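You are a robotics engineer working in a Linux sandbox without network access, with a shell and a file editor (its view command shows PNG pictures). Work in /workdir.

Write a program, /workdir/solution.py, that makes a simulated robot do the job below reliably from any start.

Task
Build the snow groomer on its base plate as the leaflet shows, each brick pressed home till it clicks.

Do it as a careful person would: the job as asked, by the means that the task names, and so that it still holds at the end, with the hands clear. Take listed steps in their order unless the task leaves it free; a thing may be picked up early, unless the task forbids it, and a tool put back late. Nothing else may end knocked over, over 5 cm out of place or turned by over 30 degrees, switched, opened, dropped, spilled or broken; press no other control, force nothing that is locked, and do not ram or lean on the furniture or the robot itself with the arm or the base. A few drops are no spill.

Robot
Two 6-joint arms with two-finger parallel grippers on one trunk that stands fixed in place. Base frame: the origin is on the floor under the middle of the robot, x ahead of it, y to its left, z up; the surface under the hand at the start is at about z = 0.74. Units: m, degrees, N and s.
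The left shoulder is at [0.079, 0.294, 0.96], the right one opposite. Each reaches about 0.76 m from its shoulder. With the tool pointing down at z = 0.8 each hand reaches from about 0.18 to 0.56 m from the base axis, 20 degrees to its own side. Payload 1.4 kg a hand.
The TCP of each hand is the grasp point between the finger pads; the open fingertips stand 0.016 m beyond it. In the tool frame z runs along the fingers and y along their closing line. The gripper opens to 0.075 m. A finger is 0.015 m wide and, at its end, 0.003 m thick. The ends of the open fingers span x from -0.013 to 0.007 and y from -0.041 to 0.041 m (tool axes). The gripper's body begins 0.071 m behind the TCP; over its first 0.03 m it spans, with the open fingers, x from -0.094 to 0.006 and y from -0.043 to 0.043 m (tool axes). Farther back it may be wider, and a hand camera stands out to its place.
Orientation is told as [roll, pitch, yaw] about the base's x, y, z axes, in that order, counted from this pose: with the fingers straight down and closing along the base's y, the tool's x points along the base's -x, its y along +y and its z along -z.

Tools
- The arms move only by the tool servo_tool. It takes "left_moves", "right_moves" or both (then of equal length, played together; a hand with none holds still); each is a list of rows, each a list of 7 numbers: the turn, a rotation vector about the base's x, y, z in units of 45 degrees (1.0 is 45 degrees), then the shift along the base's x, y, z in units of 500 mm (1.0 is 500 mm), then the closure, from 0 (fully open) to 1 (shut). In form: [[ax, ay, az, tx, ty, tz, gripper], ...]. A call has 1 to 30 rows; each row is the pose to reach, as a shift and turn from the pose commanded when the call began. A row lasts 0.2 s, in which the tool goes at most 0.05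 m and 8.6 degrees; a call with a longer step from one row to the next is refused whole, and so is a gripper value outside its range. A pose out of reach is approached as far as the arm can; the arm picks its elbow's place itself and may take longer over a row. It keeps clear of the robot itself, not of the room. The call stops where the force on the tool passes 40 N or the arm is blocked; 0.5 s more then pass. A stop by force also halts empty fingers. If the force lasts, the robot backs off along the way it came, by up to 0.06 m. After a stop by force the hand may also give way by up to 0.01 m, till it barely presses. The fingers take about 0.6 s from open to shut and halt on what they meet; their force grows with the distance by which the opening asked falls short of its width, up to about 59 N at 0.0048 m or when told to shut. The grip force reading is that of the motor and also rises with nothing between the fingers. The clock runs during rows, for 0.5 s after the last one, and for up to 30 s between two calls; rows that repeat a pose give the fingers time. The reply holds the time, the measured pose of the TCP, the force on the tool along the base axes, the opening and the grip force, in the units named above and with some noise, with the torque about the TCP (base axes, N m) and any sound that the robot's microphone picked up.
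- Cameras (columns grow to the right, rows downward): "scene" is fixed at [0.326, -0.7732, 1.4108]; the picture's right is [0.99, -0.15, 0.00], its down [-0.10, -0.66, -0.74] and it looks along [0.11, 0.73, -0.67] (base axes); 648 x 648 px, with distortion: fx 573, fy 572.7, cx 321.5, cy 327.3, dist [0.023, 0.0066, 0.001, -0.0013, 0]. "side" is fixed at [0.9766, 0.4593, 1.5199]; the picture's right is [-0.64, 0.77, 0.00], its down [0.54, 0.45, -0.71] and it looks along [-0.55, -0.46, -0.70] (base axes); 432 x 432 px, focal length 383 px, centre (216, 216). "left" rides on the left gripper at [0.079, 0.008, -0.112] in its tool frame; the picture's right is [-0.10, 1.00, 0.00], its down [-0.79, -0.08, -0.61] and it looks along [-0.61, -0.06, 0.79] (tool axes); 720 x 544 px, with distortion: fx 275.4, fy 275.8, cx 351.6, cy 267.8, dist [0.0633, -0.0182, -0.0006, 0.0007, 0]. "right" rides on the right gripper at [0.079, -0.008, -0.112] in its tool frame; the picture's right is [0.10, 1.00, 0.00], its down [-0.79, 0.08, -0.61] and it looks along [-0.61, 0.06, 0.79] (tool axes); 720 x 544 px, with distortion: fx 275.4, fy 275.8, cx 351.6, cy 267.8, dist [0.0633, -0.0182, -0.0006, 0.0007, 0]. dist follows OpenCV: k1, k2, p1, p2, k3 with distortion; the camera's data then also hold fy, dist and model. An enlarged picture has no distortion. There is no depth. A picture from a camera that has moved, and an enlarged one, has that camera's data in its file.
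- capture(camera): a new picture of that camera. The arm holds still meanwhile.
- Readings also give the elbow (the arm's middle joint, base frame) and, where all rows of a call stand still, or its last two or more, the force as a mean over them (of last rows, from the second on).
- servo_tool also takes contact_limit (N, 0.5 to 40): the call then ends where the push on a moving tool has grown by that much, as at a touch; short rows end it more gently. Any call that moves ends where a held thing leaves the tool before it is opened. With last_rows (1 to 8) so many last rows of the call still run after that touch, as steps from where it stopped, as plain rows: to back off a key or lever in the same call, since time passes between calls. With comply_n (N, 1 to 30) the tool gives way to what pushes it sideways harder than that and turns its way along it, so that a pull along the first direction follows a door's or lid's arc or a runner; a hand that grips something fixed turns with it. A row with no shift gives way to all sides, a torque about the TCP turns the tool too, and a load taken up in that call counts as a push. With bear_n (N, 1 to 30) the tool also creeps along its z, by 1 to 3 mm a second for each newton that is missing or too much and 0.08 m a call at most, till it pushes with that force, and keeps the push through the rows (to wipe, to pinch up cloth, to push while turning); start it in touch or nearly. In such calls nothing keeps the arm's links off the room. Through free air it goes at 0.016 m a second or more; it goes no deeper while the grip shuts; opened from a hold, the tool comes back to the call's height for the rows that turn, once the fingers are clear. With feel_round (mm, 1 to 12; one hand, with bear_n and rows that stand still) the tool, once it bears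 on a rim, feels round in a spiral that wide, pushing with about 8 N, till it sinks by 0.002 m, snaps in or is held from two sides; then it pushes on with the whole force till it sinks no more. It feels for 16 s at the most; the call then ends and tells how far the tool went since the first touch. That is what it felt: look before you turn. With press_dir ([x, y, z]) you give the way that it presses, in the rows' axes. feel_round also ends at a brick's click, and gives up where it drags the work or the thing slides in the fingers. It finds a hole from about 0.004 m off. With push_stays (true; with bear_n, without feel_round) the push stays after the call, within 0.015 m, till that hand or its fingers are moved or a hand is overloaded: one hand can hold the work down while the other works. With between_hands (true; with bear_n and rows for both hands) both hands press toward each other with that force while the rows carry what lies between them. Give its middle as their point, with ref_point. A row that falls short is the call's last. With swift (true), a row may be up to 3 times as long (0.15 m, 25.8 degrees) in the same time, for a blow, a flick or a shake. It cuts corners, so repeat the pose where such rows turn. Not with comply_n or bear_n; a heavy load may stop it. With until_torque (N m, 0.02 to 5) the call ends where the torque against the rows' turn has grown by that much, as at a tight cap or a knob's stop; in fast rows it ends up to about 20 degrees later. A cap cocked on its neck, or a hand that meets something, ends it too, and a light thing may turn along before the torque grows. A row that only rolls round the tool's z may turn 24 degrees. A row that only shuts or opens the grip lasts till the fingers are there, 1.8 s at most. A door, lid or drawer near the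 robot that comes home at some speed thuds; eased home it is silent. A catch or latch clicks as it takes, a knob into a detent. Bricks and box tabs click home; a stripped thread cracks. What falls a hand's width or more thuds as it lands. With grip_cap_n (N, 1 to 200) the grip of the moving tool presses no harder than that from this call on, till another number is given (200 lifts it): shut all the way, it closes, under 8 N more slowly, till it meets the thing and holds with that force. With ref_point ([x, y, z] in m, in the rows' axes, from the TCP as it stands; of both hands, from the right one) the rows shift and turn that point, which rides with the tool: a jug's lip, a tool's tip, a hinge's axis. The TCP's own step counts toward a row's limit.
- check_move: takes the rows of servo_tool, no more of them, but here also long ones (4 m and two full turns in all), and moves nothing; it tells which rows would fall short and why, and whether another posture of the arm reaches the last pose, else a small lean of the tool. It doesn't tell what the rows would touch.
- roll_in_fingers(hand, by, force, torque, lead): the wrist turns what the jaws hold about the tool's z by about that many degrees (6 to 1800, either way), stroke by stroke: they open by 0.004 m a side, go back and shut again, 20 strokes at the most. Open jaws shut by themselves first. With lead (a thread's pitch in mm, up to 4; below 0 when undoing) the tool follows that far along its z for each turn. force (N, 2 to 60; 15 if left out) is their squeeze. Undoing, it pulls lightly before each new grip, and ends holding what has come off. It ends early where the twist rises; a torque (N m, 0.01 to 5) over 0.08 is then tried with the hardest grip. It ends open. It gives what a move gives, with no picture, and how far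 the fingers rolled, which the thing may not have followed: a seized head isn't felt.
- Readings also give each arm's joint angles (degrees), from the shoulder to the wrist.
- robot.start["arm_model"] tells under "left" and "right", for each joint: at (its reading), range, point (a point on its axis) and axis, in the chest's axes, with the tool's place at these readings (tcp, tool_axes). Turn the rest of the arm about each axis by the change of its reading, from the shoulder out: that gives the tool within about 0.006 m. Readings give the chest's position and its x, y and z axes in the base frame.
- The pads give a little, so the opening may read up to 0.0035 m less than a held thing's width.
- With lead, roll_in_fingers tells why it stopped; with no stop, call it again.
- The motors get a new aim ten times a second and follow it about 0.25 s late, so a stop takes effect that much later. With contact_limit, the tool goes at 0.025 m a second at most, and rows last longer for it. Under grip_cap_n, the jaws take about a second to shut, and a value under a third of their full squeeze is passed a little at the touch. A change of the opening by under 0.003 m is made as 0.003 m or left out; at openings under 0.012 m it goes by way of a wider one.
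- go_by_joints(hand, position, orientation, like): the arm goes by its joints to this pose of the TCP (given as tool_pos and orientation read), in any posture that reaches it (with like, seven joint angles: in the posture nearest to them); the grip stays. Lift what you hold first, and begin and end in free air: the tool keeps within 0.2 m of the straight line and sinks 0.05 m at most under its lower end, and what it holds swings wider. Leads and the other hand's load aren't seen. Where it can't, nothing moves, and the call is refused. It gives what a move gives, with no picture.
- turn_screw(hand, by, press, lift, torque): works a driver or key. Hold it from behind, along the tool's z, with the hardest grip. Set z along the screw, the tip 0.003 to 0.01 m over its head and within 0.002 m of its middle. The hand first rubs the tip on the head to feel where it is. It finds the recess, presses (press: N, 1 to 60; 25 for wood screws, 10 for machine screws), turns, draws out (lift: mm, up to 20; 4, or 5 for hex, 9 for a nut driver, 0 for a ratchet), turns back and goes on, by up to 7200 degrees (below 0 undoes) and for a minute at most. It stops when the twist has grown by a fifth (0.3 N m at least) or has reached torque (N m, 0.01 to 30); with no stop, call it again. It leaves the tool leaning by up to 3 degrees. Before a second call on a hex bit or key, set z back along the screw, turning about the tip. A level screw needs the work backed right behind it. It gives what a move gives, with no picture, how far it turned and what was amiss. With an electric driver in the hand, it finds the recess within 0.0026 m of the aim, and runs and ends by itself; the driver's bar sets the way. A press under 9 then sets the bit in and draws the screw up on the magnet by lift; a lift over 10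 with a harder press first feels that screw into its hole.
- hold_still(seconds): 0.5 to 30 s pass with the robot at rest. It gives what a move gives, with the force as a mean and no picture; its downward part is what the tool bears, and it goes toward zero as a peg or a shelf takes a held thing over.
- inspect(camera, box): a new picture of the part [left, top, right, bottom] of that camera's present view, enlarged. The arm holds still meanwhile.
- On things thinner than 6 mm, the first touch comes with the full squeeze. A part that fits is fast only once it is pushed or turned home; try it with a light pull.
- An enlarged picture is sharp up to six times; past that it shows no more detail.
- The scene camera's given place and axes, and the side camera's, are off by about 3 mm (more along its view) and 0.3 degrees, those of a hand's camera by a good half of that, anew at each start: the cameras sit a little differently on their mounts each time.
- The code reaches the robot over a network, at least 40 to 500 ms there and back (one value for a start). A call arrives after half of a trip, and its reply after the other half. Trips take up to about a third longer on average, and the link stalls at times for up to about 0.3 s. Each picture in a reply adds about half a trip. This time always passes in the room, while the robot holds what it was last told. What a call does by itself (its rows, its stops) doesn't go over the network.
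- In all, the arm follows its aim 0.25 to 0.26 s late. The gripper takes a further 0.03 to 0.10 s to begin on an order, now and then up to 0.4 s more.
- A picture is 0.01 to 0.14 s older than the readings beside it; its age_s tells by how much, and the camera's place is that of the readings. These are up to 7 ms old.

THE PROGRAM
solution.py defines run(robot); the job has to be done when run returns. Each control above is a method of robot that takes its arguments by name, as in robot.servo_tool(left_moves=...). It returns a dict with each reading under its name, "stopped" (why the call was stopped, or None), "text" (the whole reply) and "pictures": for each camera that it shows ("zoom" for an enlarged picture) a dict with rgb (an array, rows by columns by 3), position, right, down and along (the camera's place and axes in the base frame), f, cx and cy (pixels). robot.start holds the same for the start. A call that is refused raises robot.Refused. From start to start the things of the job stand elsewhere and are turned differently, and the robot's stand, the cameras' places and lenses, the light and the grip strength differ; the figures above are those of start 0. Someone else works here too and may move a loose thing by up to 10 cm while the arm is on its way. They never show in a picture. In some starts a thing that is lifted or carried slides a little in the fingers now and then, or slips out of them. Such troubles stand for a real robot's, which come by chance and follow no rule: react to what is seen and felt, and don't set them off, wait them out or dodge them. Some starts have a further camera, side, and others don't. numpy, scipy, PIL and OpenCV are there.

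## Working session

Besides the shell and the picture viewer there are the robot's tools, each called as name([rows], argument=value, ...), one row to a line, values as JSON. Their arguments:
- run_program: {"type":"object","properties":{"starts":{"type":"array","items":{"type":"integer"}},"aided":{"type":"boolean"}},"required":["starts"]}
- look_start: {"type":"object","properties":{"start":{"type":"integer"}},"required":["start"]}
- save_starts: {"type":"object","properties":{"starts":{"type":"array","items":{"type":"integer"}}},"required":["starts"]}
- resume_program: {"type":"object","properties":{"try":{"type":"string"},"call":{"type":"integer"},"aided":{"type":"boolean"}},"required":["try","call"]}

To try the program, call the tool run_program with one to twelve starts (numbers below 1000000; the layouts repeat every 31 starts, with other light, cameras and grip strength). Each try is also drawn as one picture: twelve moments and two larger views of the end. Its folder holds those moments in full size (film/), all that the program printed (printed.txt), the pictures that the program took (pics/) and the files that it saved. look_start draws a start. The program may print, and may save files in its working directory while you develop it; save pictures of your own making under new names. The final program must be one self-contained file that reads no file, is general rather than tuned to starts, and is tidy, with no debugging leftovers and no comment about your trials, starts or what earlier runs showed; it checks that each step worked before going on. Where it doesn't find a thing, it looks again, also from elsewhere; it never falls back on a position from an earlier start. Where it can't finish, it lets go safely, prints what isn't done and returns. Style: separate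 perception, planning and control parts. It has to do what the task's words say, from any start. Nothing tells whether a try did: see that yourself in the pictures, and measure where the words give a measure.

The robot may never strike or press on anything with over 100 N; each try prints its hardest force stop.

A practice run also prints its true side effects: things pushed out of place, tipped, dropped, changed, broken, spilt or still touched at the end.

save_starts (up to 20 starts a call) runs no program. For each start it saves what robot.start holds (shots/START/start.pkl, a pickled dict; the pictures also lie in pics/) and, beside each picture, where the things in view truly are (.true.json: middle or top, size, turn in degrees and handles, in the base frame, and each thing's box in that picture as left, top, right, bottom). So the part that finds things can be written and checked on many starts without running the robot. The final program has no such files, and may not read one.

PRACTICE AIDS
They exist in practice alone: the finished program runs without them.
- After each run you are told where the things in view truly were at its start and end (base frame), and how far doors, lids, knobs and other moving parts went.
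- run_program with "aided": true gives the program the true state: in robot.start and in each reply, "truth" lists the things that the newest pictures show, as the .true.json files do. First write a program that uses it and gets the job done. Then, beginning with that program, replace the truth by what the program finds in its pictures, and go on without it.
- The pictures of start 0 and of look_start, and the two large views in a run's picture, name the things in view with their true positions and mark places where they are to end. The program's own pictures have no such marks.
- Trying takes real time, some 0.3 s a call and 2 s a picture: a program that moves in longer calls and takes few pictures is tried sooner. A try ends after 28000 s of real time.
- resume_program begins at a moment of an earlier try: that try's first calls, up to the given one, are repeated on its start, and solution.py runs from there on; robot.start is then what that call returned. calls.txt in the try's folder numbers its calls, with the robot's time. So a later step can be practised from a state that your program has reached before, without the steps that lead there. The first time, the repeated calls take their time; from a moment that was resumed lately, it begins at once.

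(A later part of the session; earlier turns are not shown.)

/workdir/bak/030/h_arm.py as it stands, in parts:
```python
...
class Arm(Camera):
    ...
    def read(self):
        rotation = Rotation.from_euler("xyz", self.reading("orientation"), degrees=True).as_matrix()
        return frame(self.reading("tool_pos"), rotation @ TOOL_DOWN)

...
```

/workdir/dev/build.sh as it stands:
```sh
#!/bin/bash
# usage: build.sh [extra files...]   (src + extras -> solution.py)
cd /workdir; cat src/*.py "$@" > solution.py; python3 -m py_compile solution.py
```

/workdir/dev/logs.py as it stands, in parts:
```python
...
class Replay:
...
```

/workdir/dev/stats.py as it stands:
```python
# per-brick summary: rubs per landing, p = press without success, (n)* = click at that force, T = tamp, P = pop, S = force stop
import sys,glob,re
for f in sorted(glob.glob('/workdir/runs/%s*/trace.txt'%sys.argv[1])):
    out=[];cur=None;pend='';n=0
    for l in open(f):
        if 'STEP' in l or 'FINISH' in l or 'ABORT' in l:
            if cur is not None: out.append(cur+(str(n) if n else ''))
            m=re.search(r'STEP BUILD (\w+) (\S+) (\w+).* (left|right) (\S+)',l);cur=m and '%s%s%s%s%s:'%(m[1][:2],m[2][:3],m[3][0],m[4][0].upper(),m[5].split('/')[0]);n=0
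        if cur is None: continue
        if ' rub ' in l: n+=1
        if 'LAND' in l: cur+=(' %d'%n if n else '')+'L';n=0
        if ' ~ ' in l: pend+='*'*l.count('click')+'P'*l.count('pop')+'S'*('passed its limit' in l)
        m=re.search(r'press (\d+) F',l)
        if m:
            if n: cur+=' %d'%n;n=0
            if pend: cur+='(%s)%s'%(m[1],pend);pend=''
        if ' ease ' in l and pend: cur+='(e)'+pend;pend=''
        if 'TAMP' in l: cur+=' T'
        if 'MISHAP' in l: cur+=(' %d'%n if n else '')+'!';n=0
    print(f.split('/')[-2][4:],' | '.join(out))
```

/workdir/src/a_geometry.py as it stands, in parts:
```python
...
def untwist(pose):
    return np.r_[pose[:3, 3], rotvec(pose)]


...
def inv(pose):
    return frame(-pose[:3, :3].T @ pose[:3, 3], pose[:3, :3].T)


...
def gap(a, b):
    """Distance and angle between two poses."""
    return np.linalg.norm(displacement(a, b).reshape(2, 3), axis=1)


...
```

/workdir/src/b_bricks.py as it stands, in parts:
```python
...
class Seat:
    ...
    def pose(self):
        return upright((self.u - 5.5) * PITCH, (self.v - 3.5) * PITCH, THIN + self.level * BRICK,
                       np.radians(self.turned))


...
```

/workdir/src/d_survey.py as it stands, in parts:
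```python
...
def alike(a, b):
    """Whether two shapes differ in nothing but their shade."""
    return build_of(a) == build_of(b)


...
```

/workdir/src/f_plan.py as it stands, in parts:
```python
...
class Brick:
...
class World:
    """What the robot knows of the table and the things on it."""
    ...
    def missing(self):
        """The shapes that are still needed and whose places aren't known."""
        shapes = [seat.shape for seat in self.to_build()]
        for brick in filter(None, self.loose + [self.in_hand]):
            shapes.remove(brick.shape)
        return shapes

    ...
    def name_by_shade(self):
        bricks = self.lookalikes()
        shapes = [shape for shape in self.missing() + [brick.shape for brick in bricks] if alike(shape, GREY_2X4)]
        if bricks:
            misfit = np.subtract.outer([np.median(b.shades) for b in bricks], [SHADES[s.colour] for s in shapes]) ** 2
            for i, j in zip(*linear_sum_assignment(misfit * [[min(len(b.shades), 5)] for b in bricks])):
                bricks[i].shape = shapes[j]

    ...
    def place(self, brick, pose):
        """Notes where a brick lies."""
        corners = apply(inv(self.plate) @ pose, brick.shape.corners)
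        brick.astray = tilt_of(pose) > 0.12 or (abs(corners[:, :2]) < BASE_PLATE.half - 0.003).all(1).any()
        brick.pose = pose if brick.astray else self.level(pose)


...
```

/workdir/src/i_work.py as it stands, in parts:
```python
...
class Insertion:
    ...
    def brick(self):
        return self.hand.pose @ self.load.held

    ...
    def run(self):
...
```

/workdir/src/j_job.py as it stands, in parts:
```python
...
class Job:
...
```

```bash
cd /workdir; cat dev/load.py; cat > /tmp/rp.py <<'E'
import sys,time
exec(open('/workdir/dev/load.py').read());import pickle;exec(open('/workdir/dev/logs.py').read())
old=sys.argv[1]=='old'
if old:
    def add(self, finds):
        for find in sorted(finds, key=lambda find: -find.score):
            fitting = [shape for shape in self.missing() if alike(shape, find.shape)]
            if fitting and all(gap(brick.pose, find.pose)[0] > 0.014 for brick in self.loose):
                self.loose.append(Brick(fitting[0], find.pose, [find.shade]))
                self.place(self.loose[-1], find.pose)
        self.name_by_shade()
    World.add=add
_b=better_fit
def better_fit(view, shape, pose, score, shapes, others):
    t=time.process_time();r=_b(view, shape, pose, score, shapes, others);print('better',shape,round(score,2),r and (r.shape,round(r.score,2),untwist(inv(pose)@r.pose).round(3)),'%.1fs'%(time.process_time()-t));return r
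r=Replay('036_start162',146 if old else 28);j=Job(r)
try: j.run()
except (Replay.End,AssertionError): pass
if not old: print([(b.shape,b.pose[:2,3].round(3)) for b in j.world.loose])
E
(python3 /tmp/rp.py old > /tmp/a.txt 2>&1 & python3 /tmp/rp.py new > /tmp/b.txt 2>&1; wait); tail -5 /tmp/a.txt /tmp/b.txt
```

```text
import glob as _g
for _f in sorted(_g.glob('/workdir/src/*.py'))+['/workdir/dev/tools.py']:
    exec(compile(open(_f).read(),_f,'exec'))
np.set_printoptions(suppress=True,linewidth=200)tail: option used in invalid context -- 5
```

```bash
tail -n 5 /tmp/a.txt; tail -n 5 /tmp/b.txt
```

```text
   [89] the force on the tool changed by as much as was asked
something is in the way of the red 2x4 plate
   [138]  heard: click
better yellow 2x4 slope 0.59 (yellow 2x4 slope, 0.79, array([-0.006, -0.   , -0.002, -0.021, -0.016, -3.132])) 1.6s
the yellow 2x4 slope lies otherwise than it seemed
[(red 2x4 slope, array([ 0.453, -0.274])), (red 2x6 brick, array([ 0.531, -0.482])), (yellow 1x2 brick, array([ 0.47 , -0.108])), (red 2x4 plate, array([ 0.59 , -0.173])), (black 2x4 brick, array([ 0.637, -0.286])), (black 2x2 slope, array([ 0.446, -0.422])), (black 2x2 slope, array([ 0.536, -0.374]))]
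```

```bash
cd /workdir; for s in 148 161 163 160; do echo == $s; grep -B7 -A4 "heard.*pop" runs/036_start$s/trace.txt | cut -c1-130; done
```

```text
== 148
[659]    LAND -1.0 0.3 10.0 T2.0
[660]      n 0.5 0.0 -7.6 -> -0.6 0.2 3.1 lead 0.4 -0.2 -3.1 F 4.5
[661]    Et -0.1 0.0 3.4 0.2 -0.1 0.0 | off 0.12 sc 0.77 0.79 F 1.3 -0.4 4.5
[662]    press 18 F 0.0 -1.1 16.3 T -0.02 -0.02 0.05
[663]       ~ {}  heard: click
[663]    press 30 F -1.5 -0.4 27.8 T 0.14 -0.3 0.1
[663]    RELEASE full F -1.5 -0.4 27.8
[664]       ~ {}  heard: pop
[664]    press 12 F -2.6 -0.4 12.6 T -0.01 -0.18 0.02
[667]    model 0.77 0.9 5.3 -1.4 -0.1 -0.0 -0.3
[667]    DONE short 1 q [13. 51. 59. 59. 92. 18.]
[667] TAMP left [-7. -0. 85.] -10/14t
== 161
[503]    LAND 0.3 0.4 4.4 T2.0
[504]      n -0.2 0.0 -2.0 -> -0.1 0.4 2.9 lead 0.2 -0.5 0.4 F 1.7
[505]    Et 0.1 0.1 3.2 0.2 -0.0 0.0 | off 0.14 sc 0.79 0.69 F 4.4 1.3 1.7
[506]    press 18 F 2.5 1.1 18.6 T 0.12 0.01 -0.03
[507]       ~ {}  heard: click
[507]    press 30 F 1.1 -0.3 25.2 T 0.14 -0.06 0.02
[507]    RELEASE full F 1.1 -0.3 25.2
[508]       ~ {}  heard: pop
[508]    press 12 F 4.8 1.5 13.2 T 0.03 0.13 -0.01
[512]    model 0.74 0.0 -1.4 0.2 0.2 -0.4 -0.0
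[512]    DONE short 1 q [ 23.  57.  51.  72.  89. -37.]
[512] TAMP right [-24.   0.  66.] 10/14t
== 163
[211]    press 30 F 6.0 -0.9 23.8 T 0.02 0.01 0.06
[212]    Et -0.2 -0.2 0.3 -1.0 -0.7 0.1 | off 0.31 sc 0.83 0.84 F 6.0 -0.9 23.8
[213]    press 36 F 1.8 0.5 31.5 T 0.05 -0.86 -0.1
[214]       ~ {}  heard: click
[214]    press 99 F 5.1 0.9 32.7 T 0.18 0.22 0.03
[214]    RELEASE full F 5.1 0.9 32.7
[215]    press 12 F -4.4 0.5 23.3 T -0.17 -0.59 -0.18
[216]       ~ {}  heard: pop
[216]    press 12 F -3.2 0.4 15.2 T -0.17 -0.19 -0.04
[219]    model 0.82 -6.1 11.2 -3.2 -1.3 -0.1 0.1
[219]    DONE short 1 q [ -2.  26. 113.  30.  83. 105.]
[219] TAMP right [73. -0. 47.] -10/14t
--
[444]      n -3.1 0.0 1.0 -> 0.8 0.0 4.6 lead -5.0 -0.6 -1.6 F 2.9
[445]      n -2.9 0.0 0.4 -> -1.3 -0.1 3.4 lead -6.0 -0.5 0.4 F 2.4
[446]    Et 0.1 0.3 2.9 0.8 0.8 -0.0 | off 0.35 sc 0.80 0.74 F 2.7 1.4 2.4
[447]      n 4.7 0.0 0.0 -> 1.0 -0.6 3.2 lead -2.3 0.5 -0.1 F 0.1
[448]       ~ {}  heard: click
[448]    press 18 F 2.5 0.6 12.6 T -0.13 -0.02 -0.04
[448]    RELEASE full F 2.5 0.6 12.6
[449]       ~ {}  heard: pop
[451]    model 0.75 0.2 3.7 -2.6 -0.0 0.1 -0.0
[451]    DONE short 1 q [ 25.  25. 108.  37.  92. -50.]
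[451] TAMP right [ 24. -32.  65.] 0/14t
[453]    model 0.74 1.4 1.1 -2.4 0.1 0.1 -0.2
== 160
[312]      n 0.1 0.0 -4.4 -> 1.8 -0.4 5.8 lead -0.6 1.3 -2.9 F 1.2
[313]    Et 1.6 -0.3 6.3 -0.6 0.2 -0.2 | off 1.62 sc 0.82 0.77 F -0.7 0.0 1.2
[313]    rub aim 0.0 T2.0
[314]      n -3.7 0.0 -1.5 -> -0.1 -0.3 3.3 lead -2.1 1.1 -1.6 F 1.9
[315]    Et -0.1 -0.3 2.7 -0.5 0.1 -0.4 | off 0.31 sc 0.82 0.76 F 4.0 0.5 1.9
[316]      n 1.4 0.0 0.0 -> 0.3 -0.2 2.8 lead -0.6 1.1 -1.6 F 0.5
[317]    press 18 F 2.4 0.0 17.4 T 0.0 0.21 0.04
[318]       ~ {}  heard: click, pop
[318]    press 30 F 3.3 0.5 27.8 T 0.07 0.27 0.05
[319]    Et -0.2 -0.4 -0.2 -0.7 0.3 -0.7 | off 0.54 sc 0.82 0.77 F 3.3 0.5 27.8
[320]    press 36 F 2.1 2.2 33.4 T 0.11 0.27 0.01
[320]    RELEASE full F 2.1 2.2 33.4
--
[366]    Et 0.9 0.5 3.7 0.4 1.8 -0.4 | off 1.09 sc 0.79 0.74 F -2.2 -3.0 4.5
[366]    rub aim 0.0 T2.0
[367]      n -3.0 -0.6 1.0 -> 0.6 -1.3 3.9 lead -3.2 1.7 -2.5 F 5.7
[368]      n -2.7 0.0 1.0 -> 0.4 -1.1 4.2 lead -5.6 1.9 -1.9 F 5.8
[369]      n -2.5 0.0 1.0 -> -2.0 0.4 3.6 lead -5.7 0.9 -0.5 F 1.5
[370]    Et -0.0 0.5 2.9 -0.7 1.2 -0.3 | off 0.50 sc 0.79 0.73 F 1.5 -0.5 1.5
[371]      n 4.5 0.0 0.0 -> 0.9 -0.4 3.0 lead -1.9 1.4 -0.3 F 1.0
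[372]       ~ {}  heard: click, pop
[372]    press 18 F 0.0 -1.3 14.9 T 0.05 0.13 -0.01
[373]    press 30 F 1.4 -2.6 28.2 T 0.13 0.3 0.02
[374]    Et 0.0 0.4 -0.2 -0.3 1.1 -0.2 | off 0.47 sc 0.79 0.74 F 1.4 -2.6 28.2
[375]    press 36 F 2.0 -0.4 36.7 T 0.03 0.35 0.04
--
[391]    E -3.1 -3.4 24.7 -0.5 -0.1 0.2 | off 4.76 sc 0.79 0.73 F -2.5 -1.0 0.1
[393]    E 0.3 -5.0 11.1 0.2 -0.0 -0.2 | off 5.05 sc 0.79 0.71 F -0.3 -0.6 0.7
[395]    E 0.3 -2.8 8.3 0.1 -0.0 -0.5 | off 3.12 sc 0.79 0.71 F 0.6 0.2 1.3
[397]    E -0.4 -0.0 6.8 0.1 -0.0 -0.2 | off 0.51 sc 0.79 0.72 F 1.3 0.0 0.6
[397]    LAND -0.4 -0.0 6.8 T2.0
[398]      n 0.2 0.0 -4.4 -> 0.3 -0.6 2.9 lead 0.4 1.0 -3.0 F 2.4
[399]    Et 0.0 -0.1 3.5 0.1 -0.0 -0.1 | off 0.22 sc 0.79 0.72 F -2.9 -1.5 2.4
[400]       ~ {}  heard: pop
[400]    press 18 F 2.1 0.5 17.7 T 0.07 0.0 0.01
[401]    press 30 F -3.1 -1.7 30.1 T 0.29 -0.39 0.02
[402]    Et 0.0 -0.1 0.5 0.4 0.0 -0.0 | off 0.11 sc 0.79 0.71 F -3.1 -1.7 30.1
[403]    press 36 F -4.3 -2.2 32.0 T 0.4 -0.58 0.04
```

```bash
cd /workdir; dev/build.sh dev/trace.py; mkdir -p bak/037; cp src/*.py bak/037/; df -h /workdir | tail -1
```

```text
/dev/vda        252G   14G   68G  17% /
```

run_program(starts=[164,165,166,167,168,169,170,171])

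```text
start 164: the program ran to its end; ended at 1654 s after 1006 calls; force stops 24, the hardest at 46 N; side effects: none; picture: runs/037_start164/film.png
truly, at the start (base frame, m): light blue base plate middle [0.571, -0.113, 0.745], turned 98.0 degrees; yellow two-by-four sloped brick middle [0.55, -0.308, 0.752], turned -15.0 degrees; grey two-by-four brick middle [0.519, 0.051, 0.752], turned -179.0 degrees; black two-by-two sloped brick middle [0.352, -0.379, 0.752], turned -82.0 degrees; black two-by-two sloped brick middle [0.551, -0.447, 0.752], turned 51.0 degrees; black two-by-four brick middle [0.429, -0.502, 0.752], turned 58.0 degrees; black two-by-four brick middle [0.52, 0.143, 0.752], turned -52.0 degrees; red two-by-six brick middle [0.496, 0.334, 0.752], turned 133.0 degrees; yellow one-by-two brick middle [0.404, 0.347, 0.752], turned 15.0 degrees; yellow one-by-two brick middle [0.364, 0.199, 0.752], turned -119.0 degrees; red two-by-six brick middle [0.412, -0.02, 0.752], turned -143.0 degrees; white two-by-four brick middle [0.343, -0.231, 0.752], turned 172.0 degrees; red two-by-four sloped brick middle [0.374, -0.158, 0.752], turned 0.0 degrees; red two-by-four building plate middle [0.454, -0.23, 0.745], turned -98.0 degrees; orange round brick middle [0.405, 0.125, 0.752], turned 66.0 degrees; grey round brick middle [0.452, 0.217, 0.752], turned -140.0 degrees
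truly, at the end (base frame, m): light blue base plate middle [0.484, -0.146, 0.745], turned 103.0 degrees; yellow two-by-four sloped brick middle [0.502, -0.224, 0.758], turned -77.0 degrees; grey two-by-four brick middle [0.466, -0.068, 0.758], turned -167.0 degrees; black two-by-two sloped brick middle [0.46, -0.185, 0.758], turned -77.0 degrees; black two-by-two sloped brick middle [0.522, -0.17, 0.758], turned -77.0 degrees; black two-by-four brick middle [0.449, -0.138, 0.758], turned 103.0 degrees; black two-by-four brick middle [0.512, -0.124, 0.758], turned 103.0 degrees; red two-by-six brick middle [0.477, -0.115, 0.777], turned 13.0 degrees; yellow one-by-two brick middle [0.52, -0.163, 0.778], turned 13.0 degrees; yellow one-by-two brick middle [0.458, -0.177, 0.777], turned -167.0 degrees; red two-by-six brick middle [0.484, -0.146, 0.777], turned -167.0 degrees; white two-by-four brick middle [0.484, -0.146, 0.797], turned 13.0 degrees; red two-by-four sloped brick middle [0.477, -0.115, 0.796], turned 103.0 degrees; red two-by-four building plate middle [0.484, -0.146, 0.809], turned -167.0 degrees; orange round brick middle [0.484, -0.146, 0.822], turned 13.0 degrees; grey round brick middle [0.455, -0.128, 0.816], turned 157.0 degrees
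the yellow 1x2 brick slipped out of the left hand
not done: 1 of the bricks on the plate didn't click

start 165: the program ran to its end; ended at 1590 s after 802 calls; force stops 0; side effects: none; picture: runs/037_start165/film.png
truly, at the start (base frame, m): light blue base plate middle [0.505, 0.102, 0.745], turned 5.0 degrees; yellow two-by-four sloped brick middle [0.491, -0.354, 0.752], turned 55.0 degrees; grey two-by-four brick middle [0.532, 0.252, 0.752], turned 173.0 degrees; black two-by-two sloped brick middle [0.605, -0.366, 0.752], turned -71.0 degrees; black two-by-two sloped brick middle [0.602, -0.197, 0.752], turned -94.0 degrees; black two-by-four brick middle [0.424, -0.127, 0.752], turned -93.0 degrees; black two-by-four brick middle [0.496, -0.023, 0.752], turned -102.0 degrees; red two-by-six brick middle [0.687, 0.283, 0.752], turned 52.0 degrees; yellow one-by-two brick middle [0.367, -0.065, 0.752], turned -113.0 degrees; yellow one-by-two brick middle [0.495, 0.324, 0.752], turned -6.0 degrees; red two-by-six brick middle [0.491, -0.126, 0.752], turned -70.0 degrees; white two-by-four brick middle [0.374, -0.204, 0.752], turned -17.0 degrees; red two-by-four sloped brick middle [0.58, -0.271, 0.752], turned -84.0 degrees; red two-by-four building plate middle [0.411, -0.434, 0.745], turned -76.0 degrees; orange round brick middle [0.515, 0.391, 0.752], turned -63.0 degrees; grey round brick middle [0.481, 0.471, 0.752], turned 37.0 degrees
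truly, at the end (base frame, m): light blue base plate middle [0.396, 0.144, 0.745], turned 2.0 degrees; yellow two-by-four sloped brick middle [0.316, 0.141, 0.758], turned -178.0 degrees; grey two-by-four brick middle [0.476, 0.147, 0.758], turned 92.0 degrees; black two-by-two sloped brick middle [0.363, 0.175, 0.758], turned -178.0 degrees; black two-by-two sloped brick middle [0.365, 0.111, 0.758], turned -178.0 degrees; black two-by-four brick middle [0.413, 0.113, 0.758], turned -178.0 degrees; black two-by-four brick middle [0.411, 0.177, 0.758], turned -178.0 degrees; red two-by-six brick middle [0.428, 0.146, 0.777], turned 92.0 degrees; yellow one-by-two brick middle [0.373, 0.111, 0.777], turned -88.0 degrees; yellow one-by-two brick middle [0.371, 0.175, 0.777], turned -88.0 degrees; red two-by-six brick middle [0.396, 0.144, 0.777], turned 92.0 degrees; white two-by-four brick middle [0.396, 0.144, 0.797], turned 92.0 degrees; red two-by-four sloped brick middle [0.428, 0.146, 0.797], turned 2.0 degrees; red two-by-four building plate middle [0.396, 0.144, 0.809], turned 92.0 degrees; orange round brick middle [0.395, 0.144, 0.822], turned -178.0 degrees; grey round brick middle [0.419, 0.169, 0.816], turned 1.0 degrees

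start 166: the program ran to its end; ended at 1124 s after 686 calls; force stops 1, the hardest at 40 N; side effects: none; picture: runs/037_start166/film.png
truly, at the start (base frame, m): light blue base plate middle [0.466, 0.049, 0.745], turned -137.0 degrees; yellow two-by-four sloped brick middle [0.573, -0.265, 0.752], turned 90.0 degrees; grey two-by-four brick middle [0.388, 0.559, 0.752], turned 90.0 degrees; black two-by-two sloped brick middle [0.665, -0.284, 0.752], turned -12.0 degrees; black two-by-two sloped brick middle [0.466, -0.212, 0.752], turned -175.0 degrees; black two-by-four brick middle [0.443, -0.403, 0.752], turned -30.0 degrees; black two-by-four brick middle [0.503, 0.435, 0.752], turned 50.0 degrees; red two-by-six brick middle [0.374, 0.391, 0.752], turned -96.0 degrees; yellow one-by-two brick middle [0.622, 0.271, 0.752], turned -19.0 degrees; yellow one-by-two brick middle [0.554, 0.336, 0.752], turned -112.0 degrees; red two-by-six brick middle [0.389, -0.175, 0.752], turned -89.0 degrees; white two-by-four brick middle [0.643, 0.145, 0.752], turned -80.0 degrees; red two-by-four sloped brick middle [0.435, -0.297, 0.752], turned 100.0 degrees; red two-by-four building plate middle [0.578, -0.153, 0.745], turned 150.0 degrees; orange round brick middle [0.389, 0.216, 0.752], turned 108.0 degrees; grey round brick middle [0.458, 0.271, 0.752], turned 160.0 degrees
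truly, at the end (base frame, m): light blue base plate middle [0.468, 0.034, 0.745], turned -137.0 degrees; yellow two-by-four sloped brick middle [0.41, -0.02, 0.758], turned -137.0 degrees; grey two-by-four brick middle [0.527, 0.088, 0.758], turned -47.0 degrees; black two-by-two sloped brick middle [0.466, -0.011, 0.758], turned -137.0 degrees; black two-by-two sloped brick middle [0.423, 0.036, 0.758], turned -137.0 degrees; black two-by-four brick middle [0.502, 0.022, 0.758], turned -137.0 degrees; black two-by-four brick middle [0.458, 0.069, 0.758], turned 43.0 degrees; red two-by-six brick middle [0.468, 0.034, 0.777], turned 133.0 degrees; yellow one-by-two brick middle [0.472, -0.006, 0.777], turned -47.0 degrees; yellow one-by-two brick middle [0.429, 0.042, 0.777], turned 133.0 degrees; red two-by-six brick middle [0.492, 0.056, 0.777], turned 133.0 degrees; white two-by-four brick middle [0.468, 0.034, 0.796], turned -47.0 degrees; red two-by-four sloped brick middle [0.492, 0.056, 0.797], turned 43.0 degrees; red two-by-four building plate middle [0.468, 0.034, 0.809], turned -47.0 degrees; orange round brick middle [0.468, 0.034, 0.822], turned 133.0 degrees; grey round brick middle [0.47, 0.068, 0.816], turned 34.0 degrees

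start 167: the program ran to its end; ended at 992 s after 624 calls; force stops 0; side effects: none; picture: runs/037_start167/film.png
truly, at the start (base frame, m): light blue base plate middle [0.552, -0.203, 0.745], turned 29.0 degrees; yellow two-by-four sloped brick middle [0.392, -0.027, 0.752], turned 98.0 degrees; grey two-by-four brick middle [0.534, 0.192, 0.752], turned 88.0 degrees; black two-by-two sloped brick middle [0.406, -0.435, 0.752], turned -12.0 degrees; black two-by-two sloped brick middle [0.441, -0.365, 0.752], turned -101.0 degrees; black two-by-four brick middle [0.563, -0.407, 0.752], turned 18.0 degrees; black two-by-four brick middle [0.387, 0.055, 0.752], turned -89.0 degrees; red two-by-six brick middle [0.438, 0.245, 0.752], turned -28.0 degrees; yellow one-by-two brick middle [0.304, 0.262, 0.752], turned 129.0 degrees; yellow one-by-two brick middle [0.521, -0.042, 0.752], turned 2.0 degrees; red two-by-six brick middle [0.382, -0.531, 0.752], turned 87.0 degrees; white two-by-four brick middle [0.415, 0.138, 0.752], turned 57.0 degrees; red two-by-four sloped brick middle [0.375, -0.292, 0.752], turned 11.0 degrees; red two-by-four building plate middle [0.504, -0.487, 0.745], turned 3.0 degrees; orange round brick middle [0.326, -0.197, 0.752], turned -93.0 degrees; grey round brick middle [0.454, 0.072, 0.752], turned 8.0 degrees
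truly, at the end (base frame, m): light blue base plate middle [0.483, -0.213, 0.745], turned 87.0 degrees; yellow two-by-four sloped brick middle [0.479, -0.293, 0.758], turned -93.0 degrees; grey two-by-four brick middle [0.488, -0.133, 0.758], turned -3.0 degrees; black two-by-two sloped brick middle [0.513, -0.246, 0.758], turned -93.0 degrees; black two-by-two sloped brick middle [0.449, -0.243, 0.758], turned -93.0 degrees; black two-by-four brick middle [0.516, -0.198, 0.758], turned 87.0 degrees; black two-by-four brick middle [0.452, -0.195, 0.758], turned -93.0 degrees; red two-by-six brick middle [0.485, -0.181, 0.777], turned 177.0 degrees; yellow one-by-two brick middle [0.514, -0.239, 0.777], turned -3.0 degrees; yellow one-by-two brick middle [0.45, -0.235, 0.777], turned 176.0 degrees; red two-by-six brick middle [0.483, -0.213, 0.777], turned 177.0 degrees; white two-by-four brick middle [0.483, -0.213, 0.797], turned -3.0 degrees; red two-by-four sloped brick middle [0.485, -0.181, 0.796], turned 87.0 degrees; red two-by-four building plate middle [0.483, -0.213, 0.809], turned -3.0 degrees; orange round brick middle [0.483, -0.213, 0.822], turned -93.0 degrees; grey round brick middle [0.46, -0.187, 0.816], turned -61.0 degrees
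the grey 2x4 brick isn't where it was

start 168: the program ran to its end; ended at 1610 s after 942 calls; force stops 18, the hardest at 48 N; side effects: none; picture: runs/037_start168/film.png
truly, at the start (base frame, m): light blue base plate middle [0.535, -0.019, 0.745], turned -87.0 degrees; yellow two-by-four sloped brick middle [0.405, 0.19, 0.752], turned -59.0 degrees; grey two-by-four brick middle [0.645, 0.149, 0.752], turned 6.0 degrees; black two-by-two sloped brick middle [0.399, -0.297, 0.752], turned 7.0 degrees; black two-by-two sloped brick middle [0.411, 0.009, 0.752], turned 63.0 degrees; black two-by-four brick middle [0.634, -0.411, 0.752], turned -75.0 degrees; black two-by-four brick middle [0.553, 0.229, 0.752], turned -50.0 degrees; red two-by-six brick middle [0.72, 0.253, 0.752], turned 101.0 degrees; yellow one-by-two brick middle [0.387, 0.336, 0.752], turned -157.0 degrees; yellow one-by-two brick middle [0.369, 0.083, 0.752], turned -124.0 degrees; red two-by-six brick middle [0.45, -0.214, 0.752], turned -95.0 degrees; white two-by-four brick middle [0.392, 0.453, 0.752], turned 12.0 degrees; red two-by-four sloped brick middle [0.561, -0.189, 0.752], turned 85.0 degrees; red two-by-four building plate middle [0.53, -0.305, 0.745], turned -177.0 degrees; orange round brick middle [0.503, 0.309, 0.752], turned -46.0 degrees; grey round brick middle [0.491, 0.178, 0.752], turned -113.0 degrees
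truly, at the end (base frame, m): light blue base plate middle [0.419, -0.064, 0.745], turned -74.0 degrees; yellow two-by-four sloped brick middle [0.397, 0.013, 0.758], turned 106.0 degrees; grey two-by-four brick middle [0.441, -0.14, 0.758], turned 16.0 degrees; black two-by-two sloped brick middle [0.441, -0.024, 0.758], turned 106.0 degrees; black two-by-two sloped brick middle [0.379, -0.042, 0.758], turned 106.0 degrees; black two-by-four brick middle [0.393, -0.088, 0.758], turned 106.0 degrees; black two-by-four brick middle [0.454, -0.07, 0.758], turned -74.0 degrees; red two-by-six brick middle [0.428, -0.094, 0.777], turned 16.0 degrees; yellow one-by-two brick middle [0.382, -0.05, 0.777], turned -164.0 degrees; yellow one-by-two brick middle [0.443, -0.032, 0.777], turned 16.0 degrees; red two-by-six brick middle [0.419, -0.064, 0.777], turned -164.0 degrees; white two-by-four brick middle [0.419, -0.064, 0.796], turned 16.0 degrees; red two-by-four sloped brick middle [0.428, -0.094, 0.797], turned -74.0 degrees; red two-by-four building plate middle [0.419, -0.064, 0.809], turned 16.0 degrees; orange round brick middle [0.419, -0.064, 0.822], turned -74.0 degrees; grey round brick middle [0.449, -0.08, 0.816], turned 4.0 degrees
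the left hand shut at 0 mm instead of 25 mm
not done: 1 of the bricks on the plate didn't click

start 169: the program ran to its end; ended at 1364 s after 810 calls; force stops 4, the hardest at 44 N; side effects: none; picture: runs/037_start169/film.png
truly, at the start (base frame, m): light blue base plate middle [0.487, -0.054, 0.745], turned 96.0 degrees; yellow two-by-four sloped brick middle [0.36, -0.114, 0.752], turned -121.0 degrees; grey two-by-four brick middle [0.473, 0.374, 0.752], turned 98.0 degrees; black two-by-two sloped brick middle [0.442, -0.33, 0.752], turned -83.0 degrees; black two-by-two sloped brick middle [0.553, -0.313, 0.752], turned -10.0 degrees; black two-by-four brick middle [0.639, -0.131, 0.752], turned 60.0 degrees; black two-by-four brick middle [0.622, 0.157, 0.752], turned -89.0 degrees; red two-by-six brick middle [0.582, 0.338, 0.752], turned 125.0 degrees; yellow one-by-two brick middle [0.415, 0.45, 0.752], turned 2.0 degrees; yellow one-by-two brick middle [0.545, 0.149, 0.752], turned 156.0 degrees; red two-by-six brick middle [0.601, 0.035, 0.752], turned -86.0 degrees; white two-by-four brick middle [0.398, 0.114, 0.752], turned -36.0 degrees; red two-by-four sloped brick middle [0.442, -0.223, 0.752], turned 25.0 degrees; red two-by-four building plate middle [0.457, -0.457, 0.745], turned 128.0 degrees; orange round brick middle [0.387, 0.375, 0.752], turned -176.0 degrees; grey round brick middle [0.444, 0.294, 0.752], turned 72.0 degrees
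truly, at the end (base frame, m): light blue base plate middle [0.452, -0.037, 0.745], turned 118.0 degrees; yellow two-by-four sloped brick middle [0.489, -0.108, 0.758], turned -62.0 degrees; grey two-by-four brick middle [0.414, 0.033, 0.758], turned 28.0 degrees; black two-by-two sloped brick middle [0.438, -0.081, 0.758], turned -62.0 degrees; black two-by-two sloped brick middle [0.495, -0.051, 0.758], turned -62.0 degrees; black two-by-four brick middle [0.416, -0.038, 0.758], turned 118.0 degrees; black two-by-four brick middle [0.472, -0.008, 0.758], turned 118.0 degrees; red two-by-six brick middle [0.452, -0.037, 0.777], turned -152.0 degrees; yellow one-by-two brick middle [0.435, -0.074, 0.777], turned -152.0 degrees; yellow one-by-two brick middle [0.491, -0.044, 0.777], turned 27.0 degrees; red two-by-six brick middle [0.437, -0.009, 0.777], turned 28.0 degrees; white two-by-four brick middle [0.452, -0.037, 0.797], turned -152.0 degrees; red two-by-four sloped brick middle [0.437, -0.009, 0.796], turned 118.0 degrees; red two-by-four building plate middle [0.452, -0.037, 0.809], turned 28.0 degrees; orange round brick middle [0.451, -0.037, 0.822], turned 118.0 degrees; grey round brick middle [0.419, -0.027, 0.816], turned 26.0 degrees
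the black 2x2 slope isn't where it was
the orange round brick slipped out of the left hand
the orange round brick isn't where it was

start 170: the program ran to its end; ended at 1292 s after 687 calls; force stops 0; side effects: none; picture: runs/037_start170/film.png
truly, at the start (base frame, m): light blue base plate middle [0.549, -0.213, 0.745], turned -179.0 degrees; yellow two-by-four sloped brick middle [0.382, -0.242, 0.752], turned 24.0 degrees; grey two-by-four brick middle [0.396, 0.064, 0.752], turned -138.0 degrees; black two-by-two sloped brick middle [0.425, -0.53, 0.752], turned -14.0 degrees; black two-by-two sloped brick middle [0.453, -0.456, 0.752], turned -157.0 degrees; black two-by-four brick middle [0.342, -0.46, 0.752], turned 7.0 degrees; black two-by-four brick middle [0.501, 0.337, 0.752], turned -22.0 degrees; red two-by-six brick middle [0.562, 0.229, 0.752], turned -98.0 degrees; yellow one-by-two brick middle [0.409, 0.282, 0.752], turned -93.0 degrees; yellow one-by-two brick middle [0.429, -0.026, 0.752], turned 75.0 degrees; red two-by-six brick middle [0.382, -0.352, 0.752], turned -100.0 degrees; white two-by-four brick middle [0.548, 0.056, 0.752], turned 135.0 degrees; red two-by-four sloped brick middle [0.487, -0.385, 0.752], turned -137.0 degrees; red two-by-four building plate middle [0.521, -0.096, 0.745], turned 163.0 degrees; orange round brick middle [0.386, -0.119, 0.752], turned 93.0 degrees; grey round brick middle [0.315, -0.114, 0.752], turned 52.0 degrees
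truly, at the end (base frame, m): light blue base plate middle [0.475, -0.239, 0.745], turned 166.0 degrees; yellow two-by-four sloped brick middle [0.397, -0.22, 0.758], turned 166.0 degrees; grey two-by-four brick middle [0.553, -0.258, 0.758], turned -104.0 degrees; black two-by-two sloped brick middle [0.436, -0.263, 0.758], turned 166.0 degrees; black two-by-two sloped brick middle [0.451, -0.201, 0.758], turned 166.0 degrees; black two-by-four brick middle [0.498, -0.212, 0.758], turned -14.0 degrees; black two-by-four brick middle [0.483, -0.274, 0.758], turned -14.0 degrees; red two-by-six brick middle [0.506, -0.247, 0.777], turned -104.0 degrees; yellow one-by-two brick middle [0.444, -0.265, 0.777], turned -104.0 degrees; yellow one-by-two brick middle [0.459, -0.203, 0.777], turned 76.0 degrees; red two-by-six brick middle [0.475, -0.239, 0.777], turned -104.0 degrees; white two-by-four brick middle [0.475, -0.239, 0.797], turned -104.0 degrees; red two-by-four sloped brick middle [0.506, -0.247, 0.796], turned -14.0 degrees; red two-by-four building plate middle [0.475, -0.239, 0.809], turned -104.0 degrees; orange round brick middle [0.475, -0.239, 0.822], turned 76.0 degrees; grey round brick middle [0.504, -0.222, 0.816], turned 59.0 degrees

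start 171: the program ran to its end; ended at 1658 s after 1012 calls; force stops 18, the hardest at 48 N; side effects: none; picture: runs/037_start171/film.png
truly, at the start (base frame, m): light blue base plate middle [0.571, -0.23, 0.745], turned -9.0 degrees; yellow two-by-four sloped brick middle [0.515, -0.376, 0.752], turned -127.0 degrees; grey two-by-four brick middle [0.461, 0.307, 0.752], turned -38.0 degrees; black two-by-two sloped brick middle [0.652, -0.519, 0.752], turned 58.0 degrees; black two-by-two sloped brick middle [0.628, -0.371, 0.752], turned 15.0 degrees; black two-by-four brick middle [0.388, -0.275, 0.752], turned 123.0 degrees; black two-by-four brick middle [0.44, 0.085, 0.752], turned -91.0 degrees; red two-by-six brick middle [0.649, 0.219, 0.752], turned 6.0 degrees; yellow one-by-two brick middle [0.385, -0.104, 0.752], turned -7.0 degrees; yellow one-by-two brick middle [0.477, -0.014, 0.752], turned 179.0 degrees; red two-by-six brick middle [0.438, -0.517, 0.752], turned 78.0 degrees; white two-by-four brick middle [0.595, 0.054, 0.752], turned -57.0 degrees; red two-by-four sloped brick middle [0.525, -0.494, 0.752], turned 109.0 degrees; red two-by-four building plate middle [0.39, -0.169, 0.745], turned 49.0 degrees; orange round brick middle [0.45, 0.182, 0.752], turned -119.0 degrees; grey round brick middle [0.506, -0.051, 0.752], turned -22.0 degrees
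truly, at the end (base frame, m): light blue base plate middle [0.515, -0.212, 0.745], turned -59.0 degrees; yellow two-by-four sloped brick middle [0.557, -0.28, 0.758], turned -59.0 degrees; grey two-by-four brick middle [0.474, -0.143, 0.758], turned -149.0 degrees; black two-by-two sloped brick middle [0.559, -0.222, 0.758], turned -59.0 degrees; black two-by-two sloped brick middle [0.504, -0.255, 0.758], turned -59.0 degrees; black two-by-four brick middle [0.48, -0.214, 0.758], turned 121.0 degrees; black two-by-four brick middle [0.534, -0.181, 0.758], turned 121.0 degrees; red two-by-six brick middle [0.499, -0.184, 0.777], turned 31.0 degrees; yellow one-by-two brick middle [0.5, -0.249, 0.777], turned -149.0 degrees; yellow one-by-two brick middle [0.555, -0.215, 0.777], turned 31.0 degrees; red two-by-six brick middle [0.515, -0.211, 0.777], turned 31.0 degrees; white two-by-four brick middle [0.515, -0.211, 0.796], turned 31.0 degrees; red two-by-four sloped brick middle [0.499, -0.184, 0.797], turned 121.0 degrees; red two-by-four building plate middle [0.515, -0.211, 0.809], turned -149.0 degrees; orange round brick middle [0.515, -0.211, 0.822], turned 121.0 degrees; grey round brick middle [0.482, -0.204, 0.816], turned -9.0 degrees
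the red 2x6 brick sits in the fingers so that they would meet the model
not done: 1 of the bricks on the plate didn't click
```

```bash
cd /workdir; python3 dev/stats.py 037; for s in 164 168 171; do echo == $s; grep  "heard\|STEP BUILD" runs/037_start$s/trace.txt | sed 's/ cost.*//; s/  */ /g; s/~ {.*heard:/~/; s/STEP BUILD //; s/ brick//' | tr '\n' ' ' | cut -c1-1500; echo; done
```

```text
start164 gr2x4bL20:L(30)* | ye2x4sR10:L 2(30)* | bl2x2sR0:L 1(30)* | bl2x2sR-10:L 1(18)* | bl2x4bR0:L 1(30)* | bl2x4bR0:L(30)* | ye1x2bR0:L 2 2(18)* | ye1x2bR20:L 5(e)*1 | re2x6bR10:L(30)* | re2x6bR10:L 1(30)* | wh2x4bR0:L(18)* | re2x4pR0:L(30)* T(18)P(46)S T(46)S T(46)S T(46)S T(46)S T(46)S T(46)S T(46)S T(46)S T(46)S T(46)S | re2x4sR10:L 1(30)* | grroubR0:L 1(18)* | orroubR20:L(18)* T(46)S T(46)S T(46)S T(46)S T(46)S T(46)S T(46)S T(46)S T(46)S T(46)S T(46)S T(46)S T(46)S
start165 gr2x4bL10:L 6(99)* | ye2x4sL0:L 1(30)* | bl2x2sL0:L 2(18)* | bl2x2sL0:L(30)* | bl2x4bL-10:L 1(30)* | bl2x4bL0:L 7(30)* | ye1x2bL0:L(18)* | ye1x2bL0:L 2(18)* | re2x6bL10:L 2 T(18)* | re2x6bL0:L 1(30)* | wh2x4bL0:L(30)* | re2x4pL0:L 2(36)* | re2x4sL0:L 1(30)* | grroubL0:L 3(18)* | orroubL0:L(18)*
start166 gr2x4bL10:L 2(30)* | ye2x4sR10:L(30)* | bl2x2sR20:L(30)* | bl2x2sL0:L 7(30)* | bl2x4bL0:L(18)* | bl2x4bL0:L(30)* | ye1x2bL0:L 1(18)* | ye1x2bL20:L(18)* | re2x6bL10:L(30)* | re2x6bL10:L 2(18)* | wh2x4bL0:L(30)* | re2x4pL-10:L 6(30)* | re2x4sL20:L(30)* | grroubL0:L 1(18)* | orroubL0:L(18)*
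start167 gr2x4bR0:L 1(30)* | ye2x4sR0:L(30)* | bl2x2sR0:L 7(99)* | bl2x2sR0:L 4(18)* | bl2x4bR10:L 2(30)* | bl2x4bR10:L(30)* | ye1x2bR-10:L 1(18)* | ye1x2bR0:L 2(18)* | re2x6bR0:L(30)* | re2x6bR0:L(30)* | wh2x4bR0:L(30)* | re2x4pR0:L 1(30)* | re2x4sR10:L 3(30)* | grroubR-10:L 1(18)* | orroubR0:L(18)*
start168 gr2x4bR20:L 1(30)* | ye2x4sL0:L(30)* | bl2x2sR0:L 2(18)* | bl2x2sR0:L 1(18)* | bl2x4bL20:L 1(30)* | bl2x4bR0:L 1 T(46)S T(46)S T(46)S T(46)S T(46)S | ye1x2bR0:L 2(18)* | ye1x2bL0:L 2(18)* | re2x6bR0:L 1(18)* | re2x6bL-10:! | re2x6bL-10:L 1(30)* | wh2x4bL20:L 1(30)* | re2x4pR0:L 1(36)* | re2x4sR20:L(99)* | grroubR0:L(18)* | orroubL20:L(18)* T(46)S T(46)S T(46)S T(46)S T(46)S T(46)S T(46)S T(46)S T(46)S T(46)S T(46)S T(46)S
start169 gr2x4bL0:L 4(30)* | ye2x4sR0:L 1(18)* | bl2x2sR0:L 8(99)* | bl2x2sR0:! | bl2x2sR10:L(18)* | bl2x4bR0:L 2(30)* | bl2x4bL10:L(18)* | ye1x2bL20:L 1(18)* | ye1x2bL20:L(18)* | re2x6bL20:L 2(30)* | re2x6bL10:L 1(30)* | wh2x4bL-10:L(30)* | re2x4pR0:L(30)* | re2x4sR0:L(18)* | grroubL10:L 2(18)* | orroubL-10:! | orroubL-10:L(18)* T(18)P(46)S T(46)S T(46)S T(46)S T(18)*
start170 gr2x4bR20:L(30)* | ye2x4sR0:L 5(36)* | bl2x2sR0:L 1(36)* | bl2x2sR0:L(18)* | bl2x4bR0:L 1(18)* | bl2x4bR0:L 1(30)* | ye1x2bR0:L 2 2(18)*P(30)* | ye1x2bR0:L 1(18)* | re2x6bR0:L 1(30)* | re2x6bR0:L 1(30)* | wh2x4bR0:L 3(18)* | re2x4pR10:L(30)* | re2x4sR10:L 1(30)* | grroubR10:L 2 2(30)* | orroubR0:L 1(18)*
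start171 gr2x4bR0:L 1(30)* | ye2x4sR0:L 1(36)*(12)*PP T(e)* | bl2x2sR0:L 6(30)* | bl2x2sR0:L(18)* | bl2x4bR0:L T(46)S T(46)S T(46)S T(46)S T(46)S | bl2x4bR20:L 1(30)* | ye1x2bR0:L(18)* | ye1x2bR10:L 1 8L 5(18)* | re2x6bR0:! | re2x6bR0:L 1(99)* | re2x6bR0:L 1(30)* | wh2x4bR0:L 1(30)* | re2x4pR0:L 1(30)* | re2x4sR20:L 1(30)* | grroubR0:L 2(18)* | orroubR0:L(18)* T(46)S T(46)S T(46)S T(46)S T(46)S T(46)S T(46)S T(46)S T(46)S T(46)S T(46)S T(46)S T(46)S
== 164
[103] grey 2x4 left 20/64 [124] ~ click [129] yellow 2x4 slope right 10/64 [170] ~ click [174] black 2x2 slope right 0/32 [196] ~ click [200] black 2x2 slope right -10/32 [232] ~ click [237] black 2x4 right 0/32 [265] ~ click [287] black 2x4 right 0/32 [310] ~ click [330] yellow 1x2 right 0/32 [373] ~ click [413] yellow 1x2 right 20/32 [457] ~ click [468] red 2x6 right 10/32 [491] ~ click [513] red 2x6 right 10/25t [546] ~ click [551] white 2x4 right 0/64 [569] ~ click [573] red 2x4 plate right 0/64 [599] ~ click [601] ~ pop [733] red 2x4 slope right 10/64 [762] ~ click [783] grey round right 0/16 [823] ~ click [826] orange round right 20/32 [847] ~ click 

== 168
[145] grey 2x4 right 20/32 [172] ~ click [193] yellow 2x4 slope left 0/64 [214] ~ click [219] black 2x2 slope right 0/32 [249] ~ click [252] black 2x2 slope right 0/32 [277] ~ click [280] black 2x4 left 20/32 [306] ~ click [326] black 2x4 right 0/32 [430] yellow 1x2 right 0/32 [461] ~ click [464] yellow 1x2 left 0/16 [489] ~ click [493] red 2x6 right 0/32 [524] ~ click [549] red 2x6 left -10/25t [571] red 2x6 left -10/25t [603] ~ click [608] white 2x4 left 20/32 [635] ~ click [639] red 2x4 plate right 0/64 [669] ~ click [673] red 2x4 slope right 20/64 [702] ~ click [725] grey round right 0/16 [764] ~ click [767] orange round left 20/32 [792] ~ click 

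== 171
[106] grey 2x4 right 0/32 [128] ~ click [132] yellow 2x4 slope right 0/64 [157] ~ click [158] ~ pop, click, pop [167] ~ click [186] black 2x2 slope right 0/32 [231] ~ click [252] black 2x2 slope right 0/32 [271] ~ click [275] black 2x4 right 0/32 [377] black 2x4 right 20/32 [399] ~ click [403] yellow 1x2 right 0/32 [430] ~ click [433] yellow 1x2 right 10/32 [550] ~ click [554] red 2x6 right 0/32 [574] red 2x6 right 0/32 [605] ~ click [626] red 2x6 right 0/25t [665] ~ click [687] white 2x4 right 0/32 [709] ~ click [713] red 2x4 plate right 0/64 [733] ~ click [738] red 2x4 slope right 20/64 [766] ~ click [770] grey round right 0/16 [809] ~ click [829] orange round right 0/32 [850] ~ click 
```

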